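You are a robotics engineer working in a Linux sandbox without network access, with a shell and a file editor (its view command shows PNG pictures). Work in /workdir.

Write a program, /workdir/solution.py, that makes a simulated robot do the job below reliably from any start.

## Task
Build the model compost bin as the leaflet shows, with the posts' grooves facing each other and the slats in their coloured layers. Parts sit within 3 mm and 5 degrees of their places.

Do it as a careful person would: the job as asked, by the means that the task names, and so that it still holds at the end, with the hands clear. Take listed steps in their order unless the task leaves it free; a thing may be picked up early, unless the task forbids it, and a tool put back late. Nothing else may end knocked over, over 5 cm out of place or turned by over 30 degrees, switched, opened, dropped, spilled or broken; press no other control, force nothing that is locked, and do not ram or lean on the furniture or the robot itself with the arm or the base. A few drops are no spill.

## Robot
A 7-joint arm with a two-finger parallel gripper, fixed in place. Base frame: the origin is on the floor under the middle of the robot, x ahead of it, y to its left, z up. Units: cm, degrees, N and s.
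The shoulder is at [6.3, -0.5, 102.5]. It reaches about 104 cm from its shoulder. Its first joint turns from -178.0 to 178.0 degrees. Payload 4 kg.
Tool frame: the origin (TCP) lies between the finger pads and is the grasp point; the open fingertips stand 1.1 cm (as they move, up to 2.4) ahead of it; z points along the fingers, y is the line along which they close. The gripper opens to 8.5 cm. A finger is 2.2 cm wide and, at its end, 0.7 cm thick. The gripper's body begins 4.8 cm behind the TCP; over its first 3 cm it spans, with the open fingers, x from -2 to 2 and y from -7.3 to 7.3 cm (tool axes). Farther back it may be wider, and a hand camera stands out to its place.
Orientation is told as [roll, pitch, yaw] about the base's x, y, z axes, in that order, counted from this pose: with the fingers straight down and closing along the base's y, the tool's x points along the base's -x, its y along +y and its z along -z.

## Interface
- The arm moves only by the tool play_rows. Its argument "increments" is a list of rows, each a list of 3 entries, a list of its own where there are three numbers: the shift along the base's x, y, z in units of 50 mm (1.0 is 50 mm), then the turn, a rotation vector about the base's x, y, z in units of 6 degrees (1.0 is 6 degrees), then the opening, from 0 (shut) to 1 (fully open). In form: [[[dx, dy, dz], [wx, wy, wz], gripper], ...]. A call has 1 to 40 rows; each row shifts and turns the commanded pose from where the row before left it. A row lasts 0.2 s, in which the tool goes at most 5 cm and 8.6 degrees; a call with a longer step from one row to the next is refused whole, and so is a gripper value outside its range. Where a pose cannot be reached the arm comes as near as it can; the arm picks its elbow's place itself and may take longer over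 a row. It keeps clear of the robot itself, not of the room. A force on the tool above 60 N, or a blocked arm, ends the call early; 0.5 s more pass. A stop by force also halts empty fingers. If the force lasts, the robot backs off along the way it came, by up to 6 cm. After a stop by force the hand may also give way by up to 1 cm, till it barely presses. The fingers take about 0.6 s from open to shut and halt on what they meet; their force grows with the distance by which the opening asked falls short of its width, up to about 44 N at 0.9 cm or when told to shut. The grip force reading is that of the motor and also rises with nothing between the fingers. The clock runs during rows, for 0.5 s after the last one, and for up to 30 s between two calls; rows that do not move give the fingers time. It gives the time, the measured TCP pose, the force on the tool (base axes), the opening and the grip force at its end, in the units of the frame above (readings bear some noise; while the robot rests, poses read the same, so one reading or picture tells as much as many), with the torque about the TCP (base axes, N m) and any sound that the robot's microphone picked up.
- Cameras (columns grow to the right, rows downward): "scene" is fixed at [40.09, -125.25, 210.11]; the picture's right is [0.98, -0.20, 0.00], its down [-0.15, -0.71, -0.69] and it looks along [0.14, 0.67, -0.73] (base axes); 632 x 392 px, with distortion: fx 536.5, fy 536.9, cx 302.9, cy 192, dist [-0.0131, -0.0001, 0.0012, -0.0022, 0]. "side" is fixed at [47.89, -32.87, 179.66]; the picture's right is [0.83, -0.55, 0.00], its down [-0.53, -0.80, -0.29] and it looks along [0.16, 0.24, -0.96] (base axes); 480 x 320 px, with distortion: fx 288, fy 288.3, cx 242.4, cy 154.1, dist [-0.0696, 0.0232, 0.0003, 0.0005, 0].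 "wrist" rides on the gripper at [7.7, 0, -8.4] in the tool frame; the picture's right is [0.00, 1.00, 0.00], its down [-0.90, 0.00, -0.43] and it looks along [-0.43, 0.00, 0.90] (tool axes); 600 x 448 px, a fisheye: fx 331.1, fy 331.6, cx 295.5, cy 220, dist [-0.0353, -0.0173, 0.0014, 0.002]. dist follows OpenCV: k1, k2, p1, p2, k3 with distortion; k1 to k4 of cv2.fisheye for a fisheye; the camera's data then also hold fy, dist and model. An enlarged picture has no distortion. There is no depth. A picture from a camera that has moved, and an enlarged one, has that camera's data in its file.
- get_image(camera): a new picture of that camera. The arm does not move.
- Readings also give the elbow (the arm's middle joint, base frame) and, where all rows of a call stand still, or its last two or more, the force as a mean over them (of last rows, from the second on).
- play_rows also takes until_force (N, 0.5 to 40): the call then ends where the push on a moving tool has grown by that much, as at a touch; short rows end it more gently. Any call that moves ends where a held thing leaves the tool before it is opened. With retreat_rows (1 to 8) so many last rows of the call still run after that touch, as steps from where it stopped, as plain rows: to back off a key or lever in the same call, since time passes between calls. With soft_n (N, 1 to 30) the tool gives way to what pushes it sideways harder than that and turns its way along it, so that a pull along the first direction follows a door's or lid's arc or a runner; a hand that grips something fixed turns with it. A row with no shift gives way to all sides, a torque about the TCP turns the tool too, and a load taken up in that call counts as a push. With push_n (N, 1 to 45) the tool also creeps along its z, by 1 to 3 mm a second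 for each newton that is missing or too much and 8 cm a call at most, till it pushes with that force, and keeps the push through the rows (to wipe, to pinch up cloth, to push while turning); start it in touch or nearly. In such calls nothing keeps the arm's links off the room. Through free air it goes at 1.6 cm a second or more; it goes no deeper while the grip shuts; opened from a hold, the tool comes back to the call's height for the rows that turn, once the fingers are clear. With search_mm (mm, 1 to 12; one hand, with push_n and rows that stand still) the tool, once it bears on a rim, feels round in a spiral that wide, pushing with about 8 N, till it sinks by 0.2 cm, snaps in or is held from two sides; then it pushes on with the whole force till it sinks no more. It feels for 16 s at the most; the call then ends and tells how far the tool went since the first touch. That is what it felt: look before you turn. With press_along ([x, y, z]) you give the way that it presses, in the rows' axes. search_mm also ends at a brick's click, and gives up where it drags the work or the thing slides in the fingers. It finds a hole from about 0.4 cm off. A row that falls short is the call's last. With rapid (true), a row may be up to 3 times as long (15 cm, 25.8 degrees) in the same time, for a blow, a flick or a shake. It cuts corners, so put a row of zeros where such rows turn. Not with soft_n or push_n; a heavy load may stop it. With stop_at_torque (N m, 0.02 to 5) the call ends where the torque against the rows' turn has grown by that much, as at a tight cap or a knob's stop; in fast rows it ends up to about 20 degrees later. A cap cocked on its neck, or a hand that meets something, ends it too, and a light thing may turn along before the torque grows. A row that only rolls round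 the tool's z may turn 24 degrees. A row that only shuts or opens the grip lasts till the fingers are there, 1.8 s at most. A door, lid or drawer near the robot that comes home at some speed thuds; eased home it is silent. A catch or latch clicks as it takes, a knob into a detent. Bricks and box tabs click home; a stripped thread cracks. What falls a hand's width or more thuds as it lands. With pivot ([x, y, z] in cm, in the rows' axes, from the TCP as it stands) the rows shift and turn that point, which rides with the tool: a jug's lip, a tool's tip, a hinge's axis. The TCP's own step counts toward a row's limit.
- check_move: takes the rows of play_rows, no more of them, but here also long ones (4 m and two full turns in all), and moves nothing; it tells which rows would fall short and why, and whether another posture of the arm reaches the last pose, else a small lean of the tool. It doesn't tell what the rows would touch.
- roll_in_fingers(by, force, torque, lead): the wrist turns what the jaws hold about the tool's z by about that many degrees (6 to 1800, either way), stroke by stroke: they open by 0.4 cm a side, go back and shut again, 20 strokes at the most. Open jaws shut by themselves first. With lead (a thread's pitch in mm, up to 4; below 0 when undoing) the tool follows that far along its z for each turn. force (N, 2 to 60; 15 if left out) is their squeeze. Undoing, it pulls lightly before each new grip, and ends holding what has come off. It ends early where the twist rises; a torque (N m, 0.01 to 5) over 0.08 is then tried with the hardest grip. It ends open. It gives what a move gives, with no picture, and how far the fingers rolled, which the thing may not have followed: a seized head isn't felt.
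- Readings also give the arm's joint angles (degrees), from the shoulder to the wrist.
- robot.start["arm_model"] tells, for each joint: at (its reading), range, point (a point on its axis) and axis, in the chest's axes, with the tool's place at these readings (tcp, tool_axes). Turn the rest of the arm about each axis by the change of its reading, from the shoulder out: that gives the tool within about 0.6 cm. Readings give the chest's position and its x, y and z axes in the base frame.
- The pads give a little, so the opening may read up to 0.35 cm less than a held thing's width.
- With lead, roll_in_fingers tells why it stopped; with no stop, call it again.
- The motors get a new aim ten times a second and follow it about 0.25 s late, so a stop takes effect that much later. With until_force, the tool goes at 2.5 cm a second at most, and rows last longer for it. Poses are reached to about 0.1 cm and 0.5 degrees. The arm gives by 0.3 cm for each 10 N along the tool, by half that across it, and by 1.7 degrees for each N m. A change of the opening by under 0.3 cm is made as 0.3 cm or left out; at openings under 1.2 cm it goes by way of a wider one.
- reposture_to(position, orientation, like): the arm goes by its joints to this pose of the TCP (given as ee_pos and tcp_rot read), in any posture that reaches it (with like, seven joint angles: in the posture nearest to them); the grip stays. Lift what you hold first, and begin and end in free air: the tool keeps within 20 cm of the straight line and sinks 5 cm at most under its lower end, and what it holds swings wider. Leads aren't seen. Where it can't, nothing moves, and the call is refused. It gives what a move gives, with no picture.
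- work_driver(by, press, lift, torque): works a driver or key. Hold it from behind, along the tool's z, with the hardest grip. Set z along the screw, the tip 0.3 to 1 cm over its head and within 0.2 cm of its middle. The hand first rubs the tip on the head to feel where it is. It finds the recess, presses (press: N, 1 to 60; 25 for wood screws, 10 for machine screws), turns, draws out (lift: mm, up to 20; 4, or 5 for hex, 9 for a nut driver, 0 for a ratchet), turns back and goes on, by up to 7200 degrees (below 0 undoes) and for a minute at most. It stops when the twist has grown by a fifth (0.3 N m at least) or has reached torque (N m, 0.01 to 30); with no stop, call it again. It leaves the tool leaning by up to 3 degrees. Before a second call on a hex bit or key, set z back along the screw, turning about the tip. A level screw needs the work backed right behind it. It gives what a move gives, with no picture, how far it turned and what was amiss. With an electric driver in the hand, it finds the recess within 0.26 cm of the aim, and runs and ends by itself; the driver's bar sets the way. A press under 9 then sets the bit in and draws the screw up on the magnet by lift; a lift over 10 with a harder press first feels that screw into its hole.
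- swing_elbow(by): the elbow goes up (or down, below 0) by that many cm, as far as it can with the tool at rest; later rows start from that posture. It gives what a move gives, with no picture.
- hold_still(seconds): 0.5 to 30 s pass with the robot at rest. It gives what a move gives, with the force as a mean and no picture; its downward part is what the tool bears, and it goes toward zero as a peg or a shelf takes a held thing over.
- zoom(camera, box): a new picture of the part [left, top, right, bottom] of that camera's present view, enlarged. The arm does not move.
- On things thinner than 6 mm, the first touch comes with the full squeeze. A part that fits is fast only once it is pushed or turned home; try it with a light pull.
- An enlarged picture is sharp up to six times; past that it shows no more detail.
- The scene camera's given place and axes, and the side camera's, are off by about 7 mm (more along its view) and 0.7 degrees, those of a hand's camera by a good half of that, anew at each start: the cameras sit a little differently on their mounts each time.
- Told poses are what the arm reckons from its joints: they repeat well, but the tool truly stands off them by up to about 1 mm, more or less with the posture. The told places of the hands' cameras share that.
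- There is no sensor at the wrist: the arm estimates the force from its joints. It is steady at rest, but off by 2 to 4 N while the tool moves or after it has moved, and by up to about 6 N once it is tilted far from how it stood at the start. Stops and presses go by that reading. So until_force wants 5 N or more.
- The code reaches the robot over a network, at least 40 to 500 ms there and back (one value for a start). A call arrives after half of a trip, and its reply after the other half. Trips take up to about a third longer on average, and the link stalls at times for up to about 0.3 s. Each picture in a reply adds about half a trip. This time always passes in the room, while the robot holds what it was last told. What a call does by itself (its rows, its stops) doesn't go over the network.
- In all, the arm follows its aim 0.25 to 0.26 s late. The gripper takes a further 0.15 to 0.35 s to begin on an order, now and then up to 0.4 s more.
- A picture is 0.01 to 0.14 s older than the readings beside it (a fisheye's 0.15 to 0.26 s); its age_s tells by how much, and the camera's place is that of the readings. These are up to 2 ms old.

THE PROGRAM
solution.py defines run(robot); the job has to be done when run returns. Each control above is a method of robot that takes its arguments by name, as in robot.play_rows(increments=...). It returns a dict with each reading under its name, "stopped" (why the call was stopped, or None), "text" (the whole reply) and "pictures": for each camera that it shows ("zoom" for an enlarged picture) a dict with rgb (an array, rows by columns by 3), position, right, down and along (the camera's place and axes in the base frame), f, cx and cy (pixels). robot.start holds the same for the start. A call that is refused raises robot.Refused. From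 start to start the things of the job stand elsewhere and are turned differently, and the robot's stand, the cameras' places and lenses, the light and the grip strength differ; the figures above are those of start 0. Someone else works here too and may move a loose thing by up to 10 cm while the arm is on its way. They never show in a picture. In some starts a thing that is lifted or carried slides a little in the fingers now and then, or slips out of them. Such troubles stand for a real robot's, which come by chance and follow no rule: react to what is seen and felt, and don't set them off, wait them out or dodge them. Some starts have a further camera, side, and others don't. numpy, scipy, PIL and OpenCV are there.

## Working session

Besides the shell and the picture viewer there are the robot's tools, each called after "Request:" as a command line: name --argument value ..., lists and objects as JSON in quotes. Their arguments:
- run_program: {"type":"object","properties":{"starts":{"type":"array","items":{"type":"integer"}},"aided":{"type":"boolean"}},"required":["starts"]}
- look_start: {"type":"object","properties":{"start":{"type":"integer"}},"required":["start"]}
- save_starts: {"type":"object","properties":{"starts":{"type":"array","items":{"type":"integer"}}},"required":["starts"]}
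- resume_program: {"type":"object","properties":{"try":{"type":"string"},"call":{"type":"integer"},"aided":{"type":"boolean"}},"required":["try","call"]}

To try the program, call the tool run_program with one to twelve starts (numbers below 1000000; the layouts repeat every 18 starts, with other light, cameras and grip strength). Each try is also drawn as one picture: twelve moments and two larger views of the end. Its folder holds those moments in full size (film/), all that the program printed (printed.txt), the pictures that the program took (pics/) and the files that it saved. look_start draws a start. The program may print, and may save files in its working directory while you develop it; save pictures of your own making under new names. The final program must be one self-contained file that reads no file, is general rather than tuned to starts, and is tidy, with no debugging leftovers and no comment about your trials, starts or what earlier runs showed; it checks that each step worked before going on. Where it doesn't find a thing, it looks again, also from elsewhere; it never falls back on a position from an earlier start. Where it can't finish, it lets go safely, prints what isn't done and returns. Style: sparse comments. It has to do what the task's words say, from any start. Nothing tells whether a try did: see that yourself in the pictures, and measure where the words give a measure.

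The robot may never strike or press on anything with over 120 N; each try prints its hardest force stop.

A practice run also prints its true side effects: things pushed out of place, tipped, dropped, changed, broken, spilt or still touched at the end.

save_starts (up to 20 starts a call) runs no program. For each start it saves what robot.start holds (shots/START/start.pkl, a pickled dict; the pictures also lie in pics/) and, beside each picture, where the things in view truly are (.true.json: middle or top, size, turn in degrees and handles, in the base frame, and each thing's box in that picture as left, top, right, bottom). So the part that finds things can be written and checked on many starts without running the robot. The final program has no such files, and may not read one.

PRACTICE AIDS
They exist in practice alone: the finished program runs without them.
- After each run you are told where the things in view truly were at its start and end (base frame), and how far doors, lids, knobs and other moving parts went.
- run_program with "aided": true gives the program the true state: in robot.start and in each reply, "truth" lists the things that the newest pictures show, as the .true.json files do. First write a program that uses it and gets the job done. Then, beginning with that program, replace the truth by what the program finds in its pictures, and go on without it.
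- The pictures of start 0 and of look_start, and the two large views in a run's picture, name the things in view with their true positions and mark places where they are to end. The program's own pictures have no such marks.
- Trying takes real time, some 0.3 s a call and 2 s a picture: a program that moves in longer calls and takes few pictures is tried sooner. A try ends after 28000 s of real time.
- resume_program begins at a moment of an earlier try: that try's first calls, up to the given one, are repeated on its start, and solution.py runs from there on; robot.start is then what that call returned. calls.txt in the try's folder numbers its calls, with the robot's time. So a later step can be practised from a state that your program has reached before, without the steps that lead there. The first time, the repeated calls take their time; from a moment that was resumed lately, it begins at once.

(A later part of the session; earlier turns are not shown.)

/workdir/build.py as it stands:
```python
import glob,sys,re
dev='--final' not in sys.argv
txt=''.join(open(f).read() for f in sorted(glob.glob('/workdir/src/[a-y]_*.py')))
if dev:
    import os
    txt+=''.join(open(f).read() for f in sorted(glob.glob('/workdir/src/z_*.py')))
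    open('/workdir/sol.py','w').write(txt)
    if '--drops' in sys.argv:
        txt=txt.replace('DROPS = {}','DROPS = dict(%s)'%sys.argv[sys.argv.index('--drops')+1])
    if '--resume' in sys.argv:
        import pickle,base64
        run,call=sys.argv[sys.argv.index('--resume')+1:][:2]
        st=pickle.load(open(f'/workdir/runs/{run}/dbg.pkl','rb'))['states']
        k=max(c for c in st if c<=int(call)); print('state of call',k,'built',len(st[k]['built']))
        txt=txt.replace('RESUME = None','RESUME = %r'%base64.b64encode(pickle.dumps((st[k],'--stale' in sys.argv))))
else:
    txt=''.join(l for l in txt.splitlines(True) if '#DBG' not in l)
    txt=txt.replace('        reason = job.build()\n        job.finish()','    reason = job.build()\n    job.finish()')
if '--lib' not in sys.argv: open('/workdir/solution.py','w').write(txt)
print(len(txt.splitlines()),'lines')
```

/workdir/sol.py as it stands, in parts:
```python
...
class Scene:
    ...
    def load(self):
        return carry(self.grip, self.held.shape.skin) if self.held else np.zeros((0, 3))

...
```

```bash
cd /workdir; cat src/g_job.py
```

```text
# ---------------------------------------------------------------- choosing the next move

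STAGES = [[('post', k) for k in range(4)], [('tube',)], *[[('slat', k, layer) for k in range(4)] for layer in range(3)],
          [('lid',)], [('thermometer',)]]
LIFT = {'post': 2.5, 'tube': 2.5, 'slat': 3.8, 'lid': 2.5, 'thermometer': 2.5}
LYING = {'post': ry(90), 'tube': ry(90), 'slat': rx(90), 'lid': rz(0), 'thermometer': ry(90 - REST_TILT)}
REGRASP, HARD, DEAD_END, ANY_COST = 8.0, 24.0, 45.0, 80.0
Drag = namedtuple('Drag', 'at shift')


class Site:
    """Where a part goes: the landmarks that fix the place, how deep the part sinks in, and the cost from there on."""

    def __init__(self, goal, depth=0.0, landmarks=(), key=None, settled=None):
        self.goal, self.depth, self.landmarks, self.key, self.settled, self.cost = goal, depth, landmarks, key, settled or goal, 0.0

    def goals(self, kind):
        return self.goal() @ (yaws(4) if kind == 'post' and not self.key else TWINS[kind])


def upright_at(point, heading):
    return pose(point, rz(heading))


def recess(kind, T, depth, key=None, posture=np.eye(4)):
    mouth = Part(kind, T)
    return Site(lambda: upright_at(mouth.T[:3, 3] - depth * UP, bearing(mouth.T[:3, 0])) @ posture, depth, [mouth], key)


def reach_of(part):
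    return norm((part.middle - SHOULDER)[:2])


def handled(part):
    """The pose to take a part in: a far slat is tipped towards the robot within the play of its slot."""
    away = carry(inv(part.T), SHOULDER)[1]
    if part.kind != 'slat' or not part.upright or abs(away) < 69:
        return part.T
    return part.T @ pose(0.55 * UP, rx(-4 * np.sign(away))) @ pose(-0.55 * UP)


def label(key):
    return '%s slat' % COLOURS[key[2]] if key[0] == 'slat' else key[0]


class Planner(Finder):
    def __init__(self, robot):
        super().__init__(robot)
        self.failed_grasps, self.rescues = [], 3

    def site(self, key):
        kind, base = key[0], self.base.T
        level = base[2, 3]
        if kind == 'post':
            a, b = CORNERS[key[1]]
            return recess('socket', base @ pose([PITCH * a, PITCH * b, 0], rz(90 * key[1])), SOCKET_DEPTH, key)
        if kind == 'tube':
            return recess('hole', base, SOCKET_DEPTH, key)
        if kind == 'slat':
            posts = [self.built['post', k % 4] for k in (key[1], key[1] + 1)]

            def in_grooves():
                a, b = carry(posts[0].T, [0.8, 0, POST_H]), carry(posts[1].T, [0, 0.8, POST_H])
                return upright_at([*(a + b)[:2] / 2, level + SLAT_H * key[2]], bearing(b - a))

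            return Site(in_grooves, POST_H - SOCKET_DEPTH - SLAT_H * key[2], posts, key)
        tube = self.built['tube',]
        height, depth = (POST_H, TUBE_H - POST_H) if kind == 'lid' else (TUBE_H, STEM_L)
        return Site(lambda: upright_at([*carry(tube.T, TUBE_H * UP)[:2], level - SOCKET_DEPTH + height], bearing(base[:3, 0])),
                    depth, [tube], key)

    def to_do(self):
        return [key for keys in STAGES for key in keys if key not in self.built]

    def open_sites(self):
        keys = next((keys for keys in STAGES if any(k not in self.built for k in keys)), [])
        return [self.site(k) for k in keys if k not in self.built]

    def adopt(self):
        """Counts the loose parts that sit in their places as built."""
        for site, part in itertools.product(self.open_sites(), self.loose):
            if part.name == label(site.key) and part in self.loose and site.key not in self.built:
                goal, T = site.goal(), part.T
                if part.kind == 'slat':  # the grooves hide its ends, and leave it no play lengthwise
                    T = shifted(T, -np.clip(carry(inv(goal), part.middle)[0], -1.2, 1.2) * goal[:3, 0])
                off = Solids(placed(goal, part.shape.solids)).distances(carry(T, part.shape.skin)).min(0).max()
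                if off < 0.4 and (part.kind != 'post' or norm(difference(goal, T)[1]) < 5):
                    log('  adopted', site.key, '%.2f' % off, np.r_[difference(nearest(site.goals(part.kind), part.T), part.T)])  #DBG
                    self.loose.remove(part)
                    self.built[site.key], part.T = part, T
                    return self.adopt()

    def things(self, part):
        return [s for p in self.parts() if p is not part and p.kind not in FLAT for s in p.solids()]

    def room_for(self, part, axes):
        """The part's pose with these axes on the roomiest free place, if there is any."""
        holes = [s for r in self.recesses() for s in r.solids(0.6)] if part.kind == 'thermometer' else []
        things, T, found = Solids(self.things(part) + holes), resting(part.shape, axes), []
        for flat in self.flats()[part.kind not in ('post', 'tube'):]:
            for step in itertools.product(np.linspace(-0.8, 0.8, 9), np.linspace(-0.8, 0.8, 9), [0]):
                place = carry(flat.T, step * flat.shape.solids[0][1])
                points = carry(shifted(T, place), part.shape.skin)
                room = things.gap(points, 8.0) if over(flat, points, -0.2).all() else 0
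                if room > 1.0:
                    found.append((self.hazard(place) + strain(pose(place + 5 * UP, attitude(0))) - room / 2, place))
        return shifted(T, min(found, key=lambda f: f[0])[1]) if found else None

    def empty_recesses(self, part):
        things = Solids(self.things(part))
        return [r for r in self.recesses() if r.kind == RECESSES[part.kind] and things.gap(r.skin + UP) > 0.8]

    def rests(self, part):
        """Sites to put a part down and take it anew, each list a step further from the bin."""
        if part.kind in RECESSES:
            empty = sorted(self.empty_recesses(part), key=lambda r: abs(reach_of(r) - 52))
            yield [recess(r.kind, r.T, SLOT_DEPTH) for r in empty[:4]]
            if part.kind == 'slat' or part.T[2, 2] < -0.9:
                on_end = resting(part.shape, ry(-90) if part.kind == 'slat' else rx(180))
                yield [recess(r.kind, r.T, SLOT_DEPTH, None, on_end) for r in empty]
        sites = []
        for heading in range(0, {'slat': 180, 'lid': 90}.get(part.kind, 360), 30):
            T = self.room_for(part, rz(heading) @ LYING[part.kind])
            if T is not None:
                sites.append(Site(lambda T=T: T))
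                if part.kind == 'thermometer' and part.T[2, 2] < -0.5:
                    tip_up = T @ pose(-DIAL_R * T[2, :3] * [1, 1, 0]) @ turned(ry(REST_TILT + 10)) @ pose(DIAL_R * T[2, :3] * [1, 1, 0])
                    tip_up = raised(tip_up, carry(T, part.shape.skin)[:, 2].min() - carry(tip_up, part.shape.skin)[:, 2].min())
                    sites.append(Site(lambda T=tip_up: T, settled=lambda T=T: T))
        yield sites

    def clearance(self, part, T):
        """How far a part must rise from T to come free."""
        world, points = self.world(part), carry(T, part.shape.skin)
        return next((h for h in np.arange(LIFT[part.kind], 12, 0.5) if world.gap(points + h * UP) > 0.1), LIFT[part.kind])

    def transfer(self, part, T, sites, bound):
        """Cost, grasp, goal and site of the cheapest move of a part from T, or as it is held."""
        options = [(goal, site) for site in sites if site.cost < bound for goal in site.goals(part.kind)]
        if not options:
            return None
        world, grasps = self.world(part), GRASPS[part.kind]
        if T is None:
            grasps, lift, around = Grasp(inv(self.grip)[None], [self.arm.width], np.zeros(1)), 0, None
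        else:
            lift, around = self.clearance(part, T), world.plus(placed(T, part.shape.solids))
            for failed in self.failed_grasps:
                unlike = norm((T @ grasps.G - failed) * [3, 3, 3, 0.5], axis=(1, 2))
                grasps = grasps._replace(cost=grasps.cost + 6 * np.exp(-unlike ** 2))
        best = best_transfer(T, lift, grasps, [goal for goal, _ in options], [site.cost for _, site in options],
                             sites[0].depth, around, world, bound)
        return best and (*best[:2], *options[best[2]])

    def journey(self, part, T, sites, direct=True):
        """The first move of the cheapest way to one of the sites, with as many rests as it takes."""
        levels = [sites]
        best = self.transfer(part, T, sites, ANY_COST) if direct else None
        rests = self.rests(part)
        while not best or best[0] > REGRASP * len(levels):
            level = next(rests, None)
            if level is None:
                break
            for rest in level:
                onward = DEAD_END
                for later in levels:
                    onward = (self.transfer(part, rest.settled(), later, onward) or [onward])[0]
                rest.cost = REGRASP + onward
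            levels.append(level)
            best = self.transfer(part, T, level, best[0] if best else ANY_COST) or best
        return best

    def make_room(self, stuck):
        """A move that takes a slat away from a part that the hand cannot get at, or frees a near slot for a parked one."""
        def distance(thing):
            return reach_of(thing) if stuck.parked else Solids(thing.solids()).gap(stuck.skin, 30.0)

        slats = [p for p in self.loose if p.kind == 'slat' and p.upright and p is not stuck and (stuck.parked or distance(p) < 9)]
        for slat in sorted(slats, key=distance):
            sites = []
            for r in self.empty_recesses(slat):
                if distance(r) > distance(slat) + 3:
                    sites.append(recess(r.kind, r.T, SLOT_DEPTH))
                    sites[-1].cost = 40 / distance(r)
            move = self.transfer(slat, handled(slat), sites, ANY_COST)
            if move:
                return slat, move
        return None

    def free_shifts(self, part):
        """The shifts that a low part can make on its floor, the most promising first."""
        world, points, found = self.world(part), part.skin + 0.3 * UP, []
        things, least = Solids(self.things(part)), min(0.1, world.gap(points) - 0.05)
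        if least < -0.3 or np.ptp(points[:, 2]) > 4:
            return []
        for way in unit(ring(1, 0, 18)[:, 0]):
            for length in range(1, 15):
                shift = length * way
                if (world.gap(points + shift) < least or self.floor(part.middle + shift + way) != self.floor(part.middle)
                        or way[0] < 0 and (points + shift)[:, 0].min() < self.front()):
                    break
                if length % 2 == 0:
                    room = things.gap(points + shift, 7.0) + things.gap(part.middle[None] + shift, 9.0)
                    found.append((length / 3 - room + self.hazard(part.middle + shift) / 5, shift))
        return [shift for _, shift in sorted(found, key=lambda f: f[0])]

    def drag_for(self, part, sites):
        """How the shut fingertips can draw a part to where the hand gets at it."""
        world, length = self.world(part), np.ptp(part.shape.skin, axis=0).argmax()
        spots = part.middle + np.outer([0, -2, 2, -4, 4] if part.kind == 'slat' else [0], part.T[:3, length]) + 5 * UP
        if part.kind == 'thermometer':
            spots = carry(part.T, [[0, 0, DIAL_H / 2]]) + 5 * UP
        spots = spots - np.outer(Solids(part.solids()).hit(spots, -UP), UP)
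        leans, tries = range(-40, 41, 10), 12
        poses = np.array([raised(backed(pose(spot, attitude(heading, lean)), fingertip(0)), 1.1 * abs(np.sin(np.radians(lean))))
                          for spot in spots for heading in range(0, 360, 15) for lean in leans])
        costs = effort(poses, BACK_OFF) + norm(poses[:, :2, 3] - part.middle[:2], axis=1) / 4
        poses = [poses[k] for k in np.argsort(costs) if costs[k] < ANY_COST
                 and cramped(world, [backed(poses[k], d) for d in (0, 2.5, BACK_OFF)], 0) < 2]
        for shift in self.free_shifts(part):
            at = next((T for T in poses if strain(shifted(T, shift)) < 4 and cramped(
                world, line(T, shifted(T, shift), shifted(T, shift + 4 * UP)), 0) < 2), None)
            if at is not None:
                if self.journey(part, shifted(part.T, 0.85 * shift), sites):
                    return Drag(at, shift)
                tries -= 1
            if not tries:
                break
        return None

    def rescue(self):
        """A move that gets the thermometer out of a corner that the finished bin would close."""
        part = next((p for p in self.loose if p.kind == 'thermometer'), None)
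        if not part or not self.rescues or any(key[0] == 'slat' for key in self.built):
            return None
        loose, built, rests = self.loose, self.built, next(self.rests(part))
        self.loose, self.built = [part], dict(built)
        for key in self.to_do()[:-1]:
            self.built[key] = Part(key[0], self.site(key).goal())
        easy = (self.journey(part, part.T, self.open_sites()) or [HARD])[0] < HARD
        for rest in [] if easy else rests:
            rest.cost = (self.transfer(part, rest.settled(), self.open_sites(), HARD) or [HARD])[0]
        self.loose, self.built = loose, built
        move = None if easy else self.transfer(part, part.T, rests, ANY_COST)
        self.rescues -= bool(move)
        return move and (part, move)

    def plan(self):
        """The part to move next and its move; stray parts go first, then the hardest to reach."""
        sites = self.open_sites()
        parts = sorted((p for p in self.loose if p.name == label(sites[0].key)),
                       key=lambda p: (not over(self.base, p.middle), p.upright, -reach_of(p)))
        if not parts:
            self.unsure = True
            raise Trouble('no %s is in view' % label(sites[0].key))
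        for part in parts:
            move = self.journey(part, handled(part), sites)
            if move and part.parked and move[3].cost > DEAD_END:
                continue
            move = move or self.drag_for(part, sites)
            if move:
                return part, move
        plan = self.make_room(parts[0])
        if not plan:
            self.lose(parts[0])
            raise Trouble('the hand cannot get at the %s' % parts[0].name)
        return plan


# ---------------------------------------------------------------- picking and placing

# The points of each part that enter first, and how far they may be off.
LEADING = {'post': (rectangle(1.2, 1.2, 0), 0.08), 'tube': ([[0, 0, 0]], 0.08), 'lid': ([[0, 0, 0]], 0.12),
           'slat': (rectangle(6.35, 0.3, 0), 0.18), 'thermometer': ([[0, 0, -STEM_L]], 0.25)}
PROBES = [(0, 0), (0, 0), (1, 0), (-1, 0), (0, 0.7), (0, -0.7), (2, 0), (-2, 0)]
MAX_SETBACKS, MAX_IDLE_STEPS = 5, 24


class Job(Planner):
    def pick(self, part, grasp):
        """Returns False, with the hand empty, if the part has to be planned for again."""
        arm = self.arm
        arm.set_opening(grasp.width + PLAY)
        if self.inspect(handled(part) @ grasp.G, [part]) > 1.0:
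            return False
        seen_from, at = arm.tool, handled(part) @ grasp.G
        self.travel(backed(at, BACK_OFF))
        if norm(difference(seen_from, arm.tool)[0]) > 4:
            known, change = part.T, self.measure(part)
            if change is None or change > 0.6:
                self.lose(part)
                return False
            part.T = known

        def give_up(reason):
            arm.set_opening(grasp.width + PLAY)
            self.held = None
            self.failed_grasps.append(at)
            self.lose(part)
            arm.move(backed(arm.aim, BACK_OFF), pace=1.5)
            raise Trouble(reason % part.name)

        to_the_floor = 0.22 if grasp.width in (SLAT_H, 2 * STEM_R) else 0.0
        if not arm.follow([raised(at, -to_the_floor)], 0.5, until_force=12):
            give_up('the hand met something on the way to the %s')
        arm.set_opening(0)
        log('  closed', arm.width, arm.reply['finger_force'], arm.force, np.r_[difference(at, arm.tool)])  #DBG
        if not max(0.1, grasp.width - 0.45) < arm.width < grasp.width + 0.25:
            give_up('the fingers missed the %s')
        self.held, self.grip = part, pose(carry(inv(arm.tool), at[:3, 3]) * [1, 0, 1]) @ inv(grasp.G)
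        arm.loaded, part.parked = True, False
        way_out = self.clearance(part, part.T) * (handled(part)[:3, 2] if part.upright else UP)
        if not arm.follow([shifted(arm.aim, way_out)], 0.5, until_force=25):
            give_up('the %s did not come up with the hand')
        return True

    def drag(self, part, at, shift):
        arm = self.arm
        arm.set_opening(0)
        self.travel(backed(at, BACK_OFF))
        self.lose(part)
        arm.follow([at, raised(at, -0.25)], 0.5, until_force=6)
        log('  touch', np.r_[difference(at, arm.tool)], arm.force)  #DBG
        if norm(difference(at, arm.tool)[0]) < 0.6:
            arm.follow([shifted(arm.aim, shift)], 0.5, push_n=7, press_along=[0, 0, -1])
            log('  dragged', shift, np.r_[difference(at, arm.tool)], arm.force)  #DBG
            arm.aim, part.T = arm.tool, shifted(part.T, shift)
        arm.move(raised(arm.aim, 4.0), pace=1.5)

    def lower(self, goal, depth):
        """Feels the held part in through the mouth and down; returns how high over its seat it stopped."""
        arm, middle = self.arm, self.held.shape.middle
        sag = arm.tool[2, 3] - arm.aim[2, 3]

        def height(tool):
            return (carry(tool @ self.grip, middle) - carry(goal, middle))[2]

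        for level in [*np.arange(depth - 0.45, 0.5, -1.6), -0.25]:
            free = arm.follow([raised(arm.aim, level - height(arm.aim) - sag)], 0.3, until_force=14)
            log('    h %.2f' % level, np.r_[difference(arm.aim, arm.tool)], arm.force, arm.reply['wrist_torque'])  #DBG
            if not free or height(arm.tool) - level > 0.22:
                break
        return height(arm.tool)

    def insert(self, site, goal):
        arm, part = self.arm, self.held
        points, play = LEADING[part.kind]
        if slant(goal[:3, 2]) > 5:
            points = part.shape.skin[carry(resting(part.shape, goal[:3, :3]), part.shape.skin)[:, 2] < 0.05]
        for probe in PROBES:
            if site.landmarks:
                self.inspect(raised(goal, site.depth) @ inv(self.grip), site.landmarks)
            else:
                self.travel(raised(goal, 3) @ inv(self.grip))
            self.measure_grip()
            goal = nearest(site.goals(part.kind), goal)
            above = raised(goal, site.depth + 0.8) @ inv(self.grip)
            above = shifted(above, rz(bearing(above[:3, 1]) - 90) @ [*probe, 0] * play)
            if not clear(line(above, goal @ inv(self.grip)), hand_skin(arm.width), self.world(), -0.25):
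                raise Trouble('the %s has shifted too far in the fingers' % part.name)
            self.travel(above)
            if site.landmarks:
                arm.settle(above, carry(self.grip, points), 0.3 * play)
            short = self.lower(goal, site.depth)
            log('  lowered to %.2f' % short, probe)  #DBG
            if short < np.clip(0.4 * site.depth, 0.5, 0.9):
                return goal
            arm.follow([raised(arm.aim, above[2, 3] + 1.0 - arm.aim[2, 3])], 0.6)
        raise Trouble('the %s does not go in' % part.name)

    def release(self, T, rise):
        arm = self.arm
        arm.follow([raised(arm.aim, max(0.0, arm.tool[2, 3] - arm.aim[2, 3] - 0.05))])
        self.held.T, self.held = T, None
        arm.set_opening(arm.width + 1.0)
        arm.move(raised(arm.aim, rise), pace=1.5)

    def place(self, goal, site):
        """Puts the held part in a site, and looks at how it sits."""
        part = self.held
        part.hints = [part.T, goal]
        goal = self.insert(site, goal)
        tool = self.arm.tool
        self.release(site.settled() @ inv(site.goal()) @ goal, max(4.0, site.depth + 1.5) if part.kind == 'slat' else 4.0)
        part.parked = site.cost > DEAD_END
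        if site.key:
            self.inspect(tool, [part], fitted=True)
            self.adopt()
        if part in self.loose:
            self.lose(part)

    def let_go(self):
        """Lowers the held part till it touches, and opens the hand."""
        arm, part = self.arm, self.held
        low = carry(arm.aim, self.load())[:, 2].min()
        arm.follow([raised(arm.aim, TABLE - 0.3 - low)], 0.5, until_force=8)
        self.release(arm.tool @ self.grip, 4.0)
        self.lose(part)

    def put_down(self, anywhere):
        part, move = self.held, None
        if not anywhere:
            self.measure_grip()
            move = self.journey(part, None, self.open_sites(), False)
        note_move(self, part, move)  #DBG
        if move:
            return self.place(*move[2:])
        T = self.room_for(part, (self.arm.tool @ self.grip)[:3, :3])
        if T is not None:
            self.travel(raised(T, 3) @ inv(self.grip))
        self.let_go()

    def withdraw(self):
        """Raises the hand clear, and finds out whether it still holds its part."""
        arm, part = self.arm, self.held
        arm.loaded = False
        arm.follow([arm.aim] * 3)
        if part and arm.width < 0.1:
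            part.hints, part.T, self.held = [part.T] + part.hints[-1:], arm.tool @ self.grip, None
            self.lose(part)
        if self.held:
            arm.loaded = True
            arm.follow([raised(arm.aim, self.clearance(part, arm.tool @ self.grip))], 0.6, until_force=25)
        else:
            above = lifted(arm.aim, arm.aim[2, 3] + TABLE + 20 - carry(arm.aim, self.body())[:, 2].min())
            arm.follow([raised(arm.aim, 2.0)] + ([] if above is None else [above]), 2.0, until_force=25)

    def step(self):
        self.refresh()
        self.adopt()
        save_state(self)  #DBG
        if self.open_sites():
            part, move = self.rescue() or self.plan()
            note_move(self, part, move)  #DBG
            if isinstance(move, Drag):
                self.drag(part, *move)
            elif self.pick(part, move[1]):
                self.place(*move[2:])

    def build(self):
        """Works through the leaflet; returns why it gave up, if it did."""
        setbacks, idle, least, reason = 0, 0, len(self.to_do()), 'no headway'
        restore(self)  #DBG
        while self.to_do() and setbacks <= MAX_SETBACKS and idle <= MAX_IDLE_STEPS:
            try:
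                if setbacks:
                    self.withdraw()
                if self.held:
                    self.put_down(setbacks > 2)
                else:
                    self.step()
                setbacks = 0
            except (Trouble, self.robot.Refused) as trouble:
                log('TROUBLE', trouble, 't', self.arm.reply['time_s'], 'call', DBG['calls'], self.arm.tool[:3, 3])  #DBG
                print('trouble:', trouble)  #DBG
                setbacks, reason = setbacks + 1, trouble
            idle, least = (0, len(self.to_do())) if len(self.to_do()) < least else (idle + 1, least)
        return reason

    def finish(self):
        for action in (self.withdraw, lambda: self.held and self.let_go(), self.withdraw):
            with contextlib.suppress(Trouble, self.robot.Refused):
                action()


def run(robot):
    robot = start_log(robot)  #DBG
    job = Job(robot)
    try:  #DBG
        reason = job.build()
        job.finish()
    finally:  #DBG
        end_log(job)  #DBG
    if job.to_do():
        print('Not done (%s): %s' % (reason, ', '.join(map(label, job.to_do()))))
```

```bash
cd /workdir; cat src/a_geom.py | sed -n 120,289p; ls shots | head; python - <<'E'
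import json,glob
f=sorted(glob.glob('/workdir/shots/*/pics/*wrist*.true.json'))[0]
d=json.load(open(f)); print(json.dumps(d)[:900])
E
```

```text
    def gap(self, points, enough=3.0):
        """Least distance of the points from the solids, up to `enough`."""
        extent = (np.abs(self.axes) * self.half).sum(2) + enough
        centre = self.centre[:, 0]
        points = points[points[:, 2] < (centre + extent)[:, 2].max()]
        if not len(points):
            return enough
        near = ((centre - extent < points.max(0)) & (centre + extent > points.min(0))).all(1)
        return min(enough, self.distances(points, near).min()) if near.any() else enough

    def hit(self, origins, ways):
        """How far along each way, in its own lengths, the first solid lies."""
        origins, ways = np.broadcast_arrays(origins, ways)
        if len(ways) > 3000:
            return np.concatenate([self.hit(origins[k:k + 3000], ways[k:k + 3000]) for k in range(0, len(ways), 3000)])
        o, d = (origins - self.centre) @ self.axes, ways @ self.axes + 1e-12
        first, second = (-self.half - o) / d, (self.half - o) / d
        enter, leave = np.minimum(first, second), np.maximum(first, second)
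        r = self.round
        a, b = (d[r, :, :2] ** 2).sum(2), (d[r, :, :2] * o[r, :, :2]).sum(2)
        root = b * b - a * ((o[r, :, :2] ** 2).sum(2) - self.half[r, :, 0] ** 2)
        root = np.where(root > 0, np.sqrt(np.abs(root)), -1.0)
        enter[r, :, 0], leave[r, :, 0] = (-b - root) / a, (-b + root) / a
        enter = np.maximum(enter.max(2), 0)
        return np.where(enter < leave.min(2), enter, np.inf).min(0)

    def hide(self, eye, points):
        return self.hit(eye, points - eye) < 1


def strokes(corners, piece, closed=True):
    """Short line segments along a polygon, leaving out its corners."""
    corners = np.array(corners, float)
    out = []
    for a, b in list(zip(corners, np.roll(corners, -1, 0)))[:None if closed else -1]:
        length = norm(b - a)
        rim = min(0.15, 0.12 * piece / length + 0.03 / length)
        p = a + np.linspace(rim, 1 - rim, max(1, round(length / piece)) + 1)[:, None] * (b - a)
        out.append(np.stack([p[:-1], p[1:]], 1))
    return np.concatenate(out)


def rectangle(a, b, z, x=0.0, y=0.0):
    return [[x + a, y + b, z], [x - a, y + b, z], [x - a, y - b, z], [x + a, y - b, z]]


def ring(radius, z, n=24):
    a = np.arange(n + 1) * 2 * np.pi / n
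    radius *= 1 + (np.pi / n) ** 2 / 3
    p = np.stack([radius * np.cos(a), radius * np.sin(a), np.full(n + 1, z)], 1)
    return np.stack([p[:-1], p[1:]], 1)


def skin(solids, spacing):
    """Points on the surfaces of solids."""
    out = []
    for S, half, is_round in solids:
        ticks = [np.linspace(-h, h, int(np.ceil(2 * h / spacing)) + 1) for h in half]
        if is_round:
            p = np.concatenate([ring(half[0], z, max(6, int(7 * half[0] / spacing)))[:, 0] for z in ticks[2]])
        else:
            p = np.array(list(itertools.product(*ticks)))
            p = p[(np.abs(p) > half - 1e-6).any(1)]
        out.append(carry(S, p))
    return np.concatenate(out)


def patches(solid, count=450):
    """Points on a solid, and their normals scaled by the area that each stands for."""
    S, half, is_round = solid
    cells = np.maximum(2, np.round(half * np.sqrt(count / 2 / (half @ np.roll(half, 1))))).astype(int)
    ticks = [((np.arange(n) + 0.5) / n * 2 - 1) * h for n, h in zip(cells, half)]
    points, normals = [], []
    for axis, side in itertools.product(range(3), (-1, 1)):
        p = np.array(list(itertools.product(*[[side * half[k]] if k == axis else ticks[k] for k in range(3)])))
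        normal = np.tile(side * np.eye(3)[axis], (len(p), 1))
        if is_round:
            p[:, :2] *= (np.abs(p[:, :2]).max(1) / (norm(p[:, :2], axis=1) + 1e-9))[:, None]
            normal = np.pi / 4 * (normal if axis == 2 else unit(p * [1, 1, 0]))
        points.append(carry(S, p))
        normals.append(normal * 4 * half.prod() / half[axis] / len(p))
    return np.concatenate(points), np.concatenate(normals)


class Shape:
    def __init__(self, solids, lines, core=None):
        self.solids, self.lines = solids, np.concatenate(lines)
        self.core = Solids(placed(np.eye(4), core or solids, -0.012))
        self.skin = skin(solids, 0.8)
        self.middle = (self.skin.min(0) + self.skin.max(0)) / 2
        self.points, self.normals = patches(solids[0])

    def facets(self, T, eye):
        """Surface points in pose T, and the area that each shows to an eye."""
        points = carry(T, self.points)
        return points, np.maximum(0, (self.normals @ T[:3, :3].T * unit(eye - points)).sum(1))

    def edges(self, eye):
        """The edge segments that an eye (in the shape's frame) sees."""
        lines = [self.lines]
        for S, (radius, _, h), is_round in self.solids:
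            if is_round and norm(eye[:2]) > radius:
                for side in (1, -1):
                    a = np.arctan2(eye[1], eye[0]) + side * np.arccos(radius / norm(eye[:2]))
                    p = S[:3, 3] + [radius * np.cos(a), radius * np.sin(a), 0]
                    lines.append(strokes([p - h * UP, p + h * UP], min(h, 1.1), False))
        lines = np.concatenate(lines)
        return lines[~self.core.hide(eye, lines.mean(1))]


class Plank(Shape):
    """A board on edge, with its long edges bevelled."""

    def __init__(self, length, thickness, height, bevel):
        a, b = length / 2 - 0.02, thickness / 2

        def long_edges(y, z):
            return [strokes([[-a, v, w], [a, v, w]], 1.2, False) for v in (-y, y) for w in (z, height - z)]

        ends = [strokes([[x, y, 0.2], [x, y, height - 0.2]], 1.0, False) for x in (-a, a) for y in (-b, b)]
        tips = [strokes([[x, 0.08 - b, z], [x, b - 0.08, z]], 0.11, False) for x in (-a, a) for z in (0.04, height - 0.04)]
        super().__init__([block((-length / 2, length / 2), (-b, b), (0, height))], long_edges(b, bevel) + ends + tips,
                         [block((-a, a), (-b, b), (bevel, height - bevel))])
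        self.outline = np.concatenate(long_edges(b - bevel, 0) + ends)
        self.body = self.core.plus(placed(np.eye(4), [block((-a, a), (bevel - b, b - bevel), (0, height))], -0.012))

    def edges(self, eye):
        """Seen on its face, only its outline shows well."""
        if abs(eye[1]) < abs(eye[2] - self.middle[2]):
            return super().edges(eye)
        return self.outline[np.isinf(self.body.hit(eye, self.outline.mean(1) - eye))]


# ---------------------------------------------------------------- the kit

TABLE = 74.0
BASE_H, SOCKET_DEPTH, PITCH, BOARD_H, SLOT_DEPTH = 2.2, 1.5, 7.0, 1.2, 0.8
POST_H, TUBE_H, SLAT_H, LID_H, COLLAR_H, LID_FOOT = 11.1, 14.5, 3.2, 0.8, 2.0, 0.4
DIAL_R, DIAL_H, STEM_R, STEM_L, REST_TILT, HOLDER_H = 1.8, 1.2, 0.22, 7.0, 14.0, 7.2
COLOURS = ('brown', 'green', 'yellow')
CORNERS = [(-1, -1), (1, -1), (1, 1), (-1, 1)]
POST_SECTION = [(1.2, 1.2), (0.35, 1.2), (0.35, 0.6), (-0.35, 0.6), (-0.35, 1.2), (-1.2, 1.2), (-1.2, -1.2),
                (1.2, -1.2), (1.2, -0.35), (0.6, -0.35), (0.6, 0.35), (1.2, 0.35)]


def post_edges():
    """The grooves are open at the top and end above the foot."""
    lines = [strokes([[*p, POST_H] for p in POST_SECTION], 0.45), strokes(rectangle(1.2, 1.2, 0), 0.45)]
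    lines += [strokes([[x, y, 0 if abs(x) == abs(y) else SOCKET_DEPTH], [x, y, POST_H]], 0.9, False) for x, y in POST_SECTION]
    return lines + [strokes([[*POST_SECTION[k], SOCKET_DEPTH] for k in ends], 0.25, False) for ends in ((1, 4), (8, 11))]


SHAPES = {
    'base': Shape([block((-10, 10), (-10, 10), (-BASE_H, 0))],
                  [strokes(rectangle(10, 10, 0), 2.0), ring(1.15, 0, 12)]
                  + [strokes(rectangle(1.25, 1.25, 0, PITCH * a, PITCH * b), 0.8) for a, b in CORNERS]),
    'post': Shape([block((-1.2, 1.2), (-1.2, 1.2), (0, POST_H))], post_edges()),
    'tube': Shape([rod(1.1, (0, TUBE_H))], [ring(1.1, 0), ring(1.1, TUBE_H), ring(0.55, TUBE_H, 12)]),
    'slat': Plank(12.7, 0.6, SLAT_H, 0.15),
    'lid': Shape([block((-8.7, 8.7), (-8.7, 8.7), (0, LID_H)), rod(2.2, (-LID_FOOT, LID_H + COLLAR_H))],
                 [strokes(rectangle(8.7, 8.7, z), 1.2) for z in (0, LID_H)]
                 + [ring(2.2, LID_H + 0.02), ring(2.2, LID_H + COLLAR_H), ring(1.2, LID_H + COLLAR_H)]),
    'thermometer': Shape([rod(DIAL_R, (0, DIAL_H)), rod(STEM_R, (0.6 - STEM_L, 0))],
                         [ring(DIAL_R, 0), ring(DIAL_R, DIAL_H)]),
    'holder': Shape([rod(1.1, (0, HOLDER_H))], [ring(1.1, 0.02), ring(1.1, HOLDER_H), ring(0.32, HOLDER_H, 8)]),
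    'socket': Shape([block((-1, 1), (-1, 1), (-1, -0.5))], [strokes(rectangle(1.27, 1.27, 0), 0.35)]),
    'hole': Shape([block((-0.5, 0.5), (-0.5, 0.5), (-1, -0.5))], [ring(1.15, 0)]),
    'slot': Shape([block((-6, 6), (-0.2, 0.2), (-1, -0.5))], [strokes(rectangle(6.46, 0.38, 0), 0.4)]),
}
SHAPES['rack'] = SHAPES['tray'] = Shape([block((-15, 15), (-15.2, 15.2), (-BOARD_H, 0))], [strokes(rectangle(15, 15.2, 0), 2.0)])
0
1
10
11
12
13
14
15
16
17
{"time_s": 0.0, "things": [{"name": "compost bin base", "centre": [64.1, -9.5, 75.1], "size": [20.0, 20.0, 2.2], "yaw": -94.0, "tilt": 0, "foot_top_z": [74.0, 76.2], "box": [5, 234, 129, 355]}, {"name": "brown slat", "centre": [73.5, 11.0, 76.0], "size": [12.7, 0.6, 3.2], "yaw": -90.0, "tilt": 0, "foot_top_z": [74.4, 77.6], "box": [184, 351, 225, 369]}, {"name": "brown slat", "centre": [78.5, 11.0, 76.0], "size": [12.7, 0.6, 3.2], "yaw": -90.0, "tilt": 0, "foot_top_z": [74.4, 77.6], "box": [178, 370, 230, 388]}, {"name": "brown slat", "centre": [53.5, 11.0, 76.0], "size": [12.7, 0.6, 3.2], "yaw": -90.0, "tilt": 0, "foot_top_z": [74.4, 77.6], "box": [103, 238, 203, 256]}, {"name": "brown slat", "centre": [58.5, 11.0, 76.0], "size": [12.7, 0.6, 3.2], "yaw": -90.0, "tilt": 0, "foot_top_z": [74.4, 77.6], "box": [113, 270, 209, 292]}, {"name": "green slat", "centre": [58.5, 26.7, 76.0], "size
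```

View /workdir/runs/021_start61/f086.jpg

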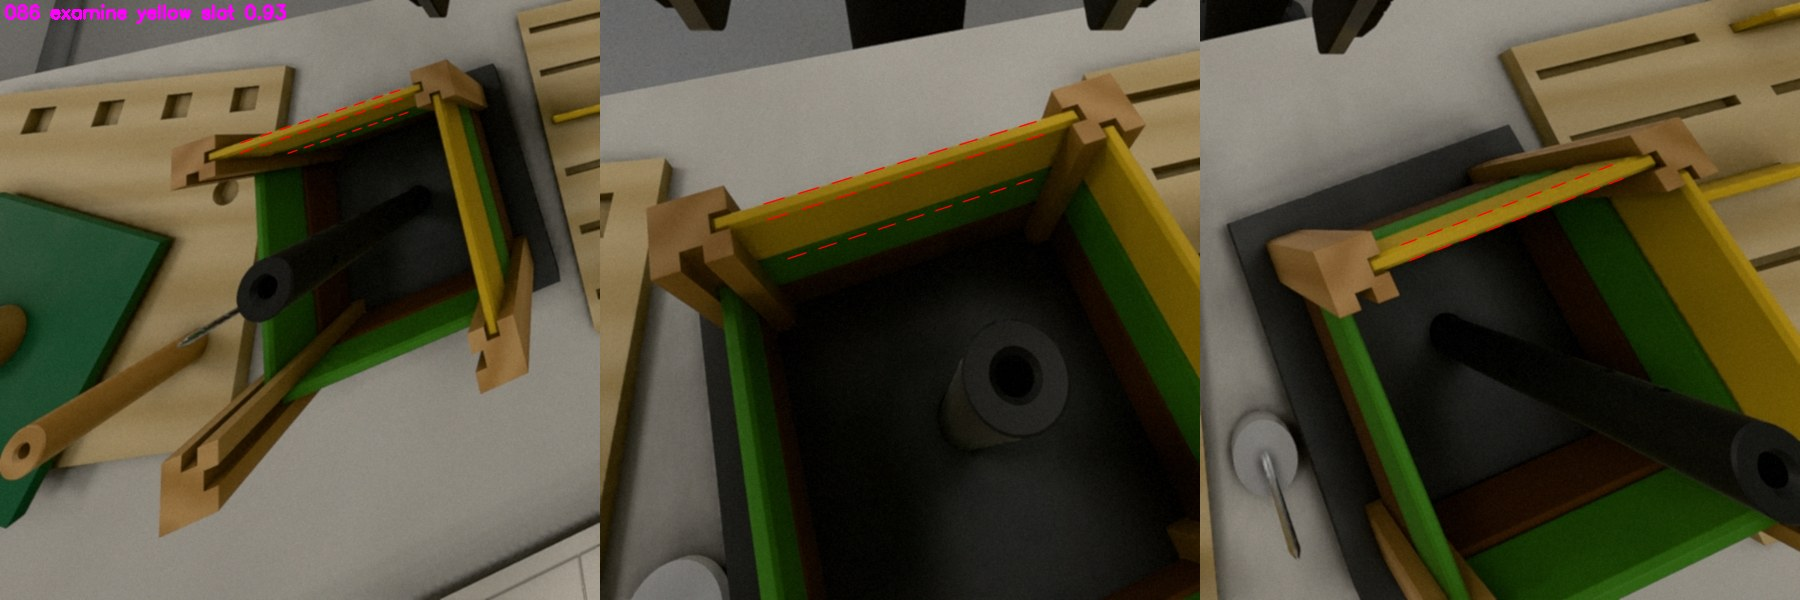

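```bash
cd /workdir; python build.py
```

```text
2211 lines
```

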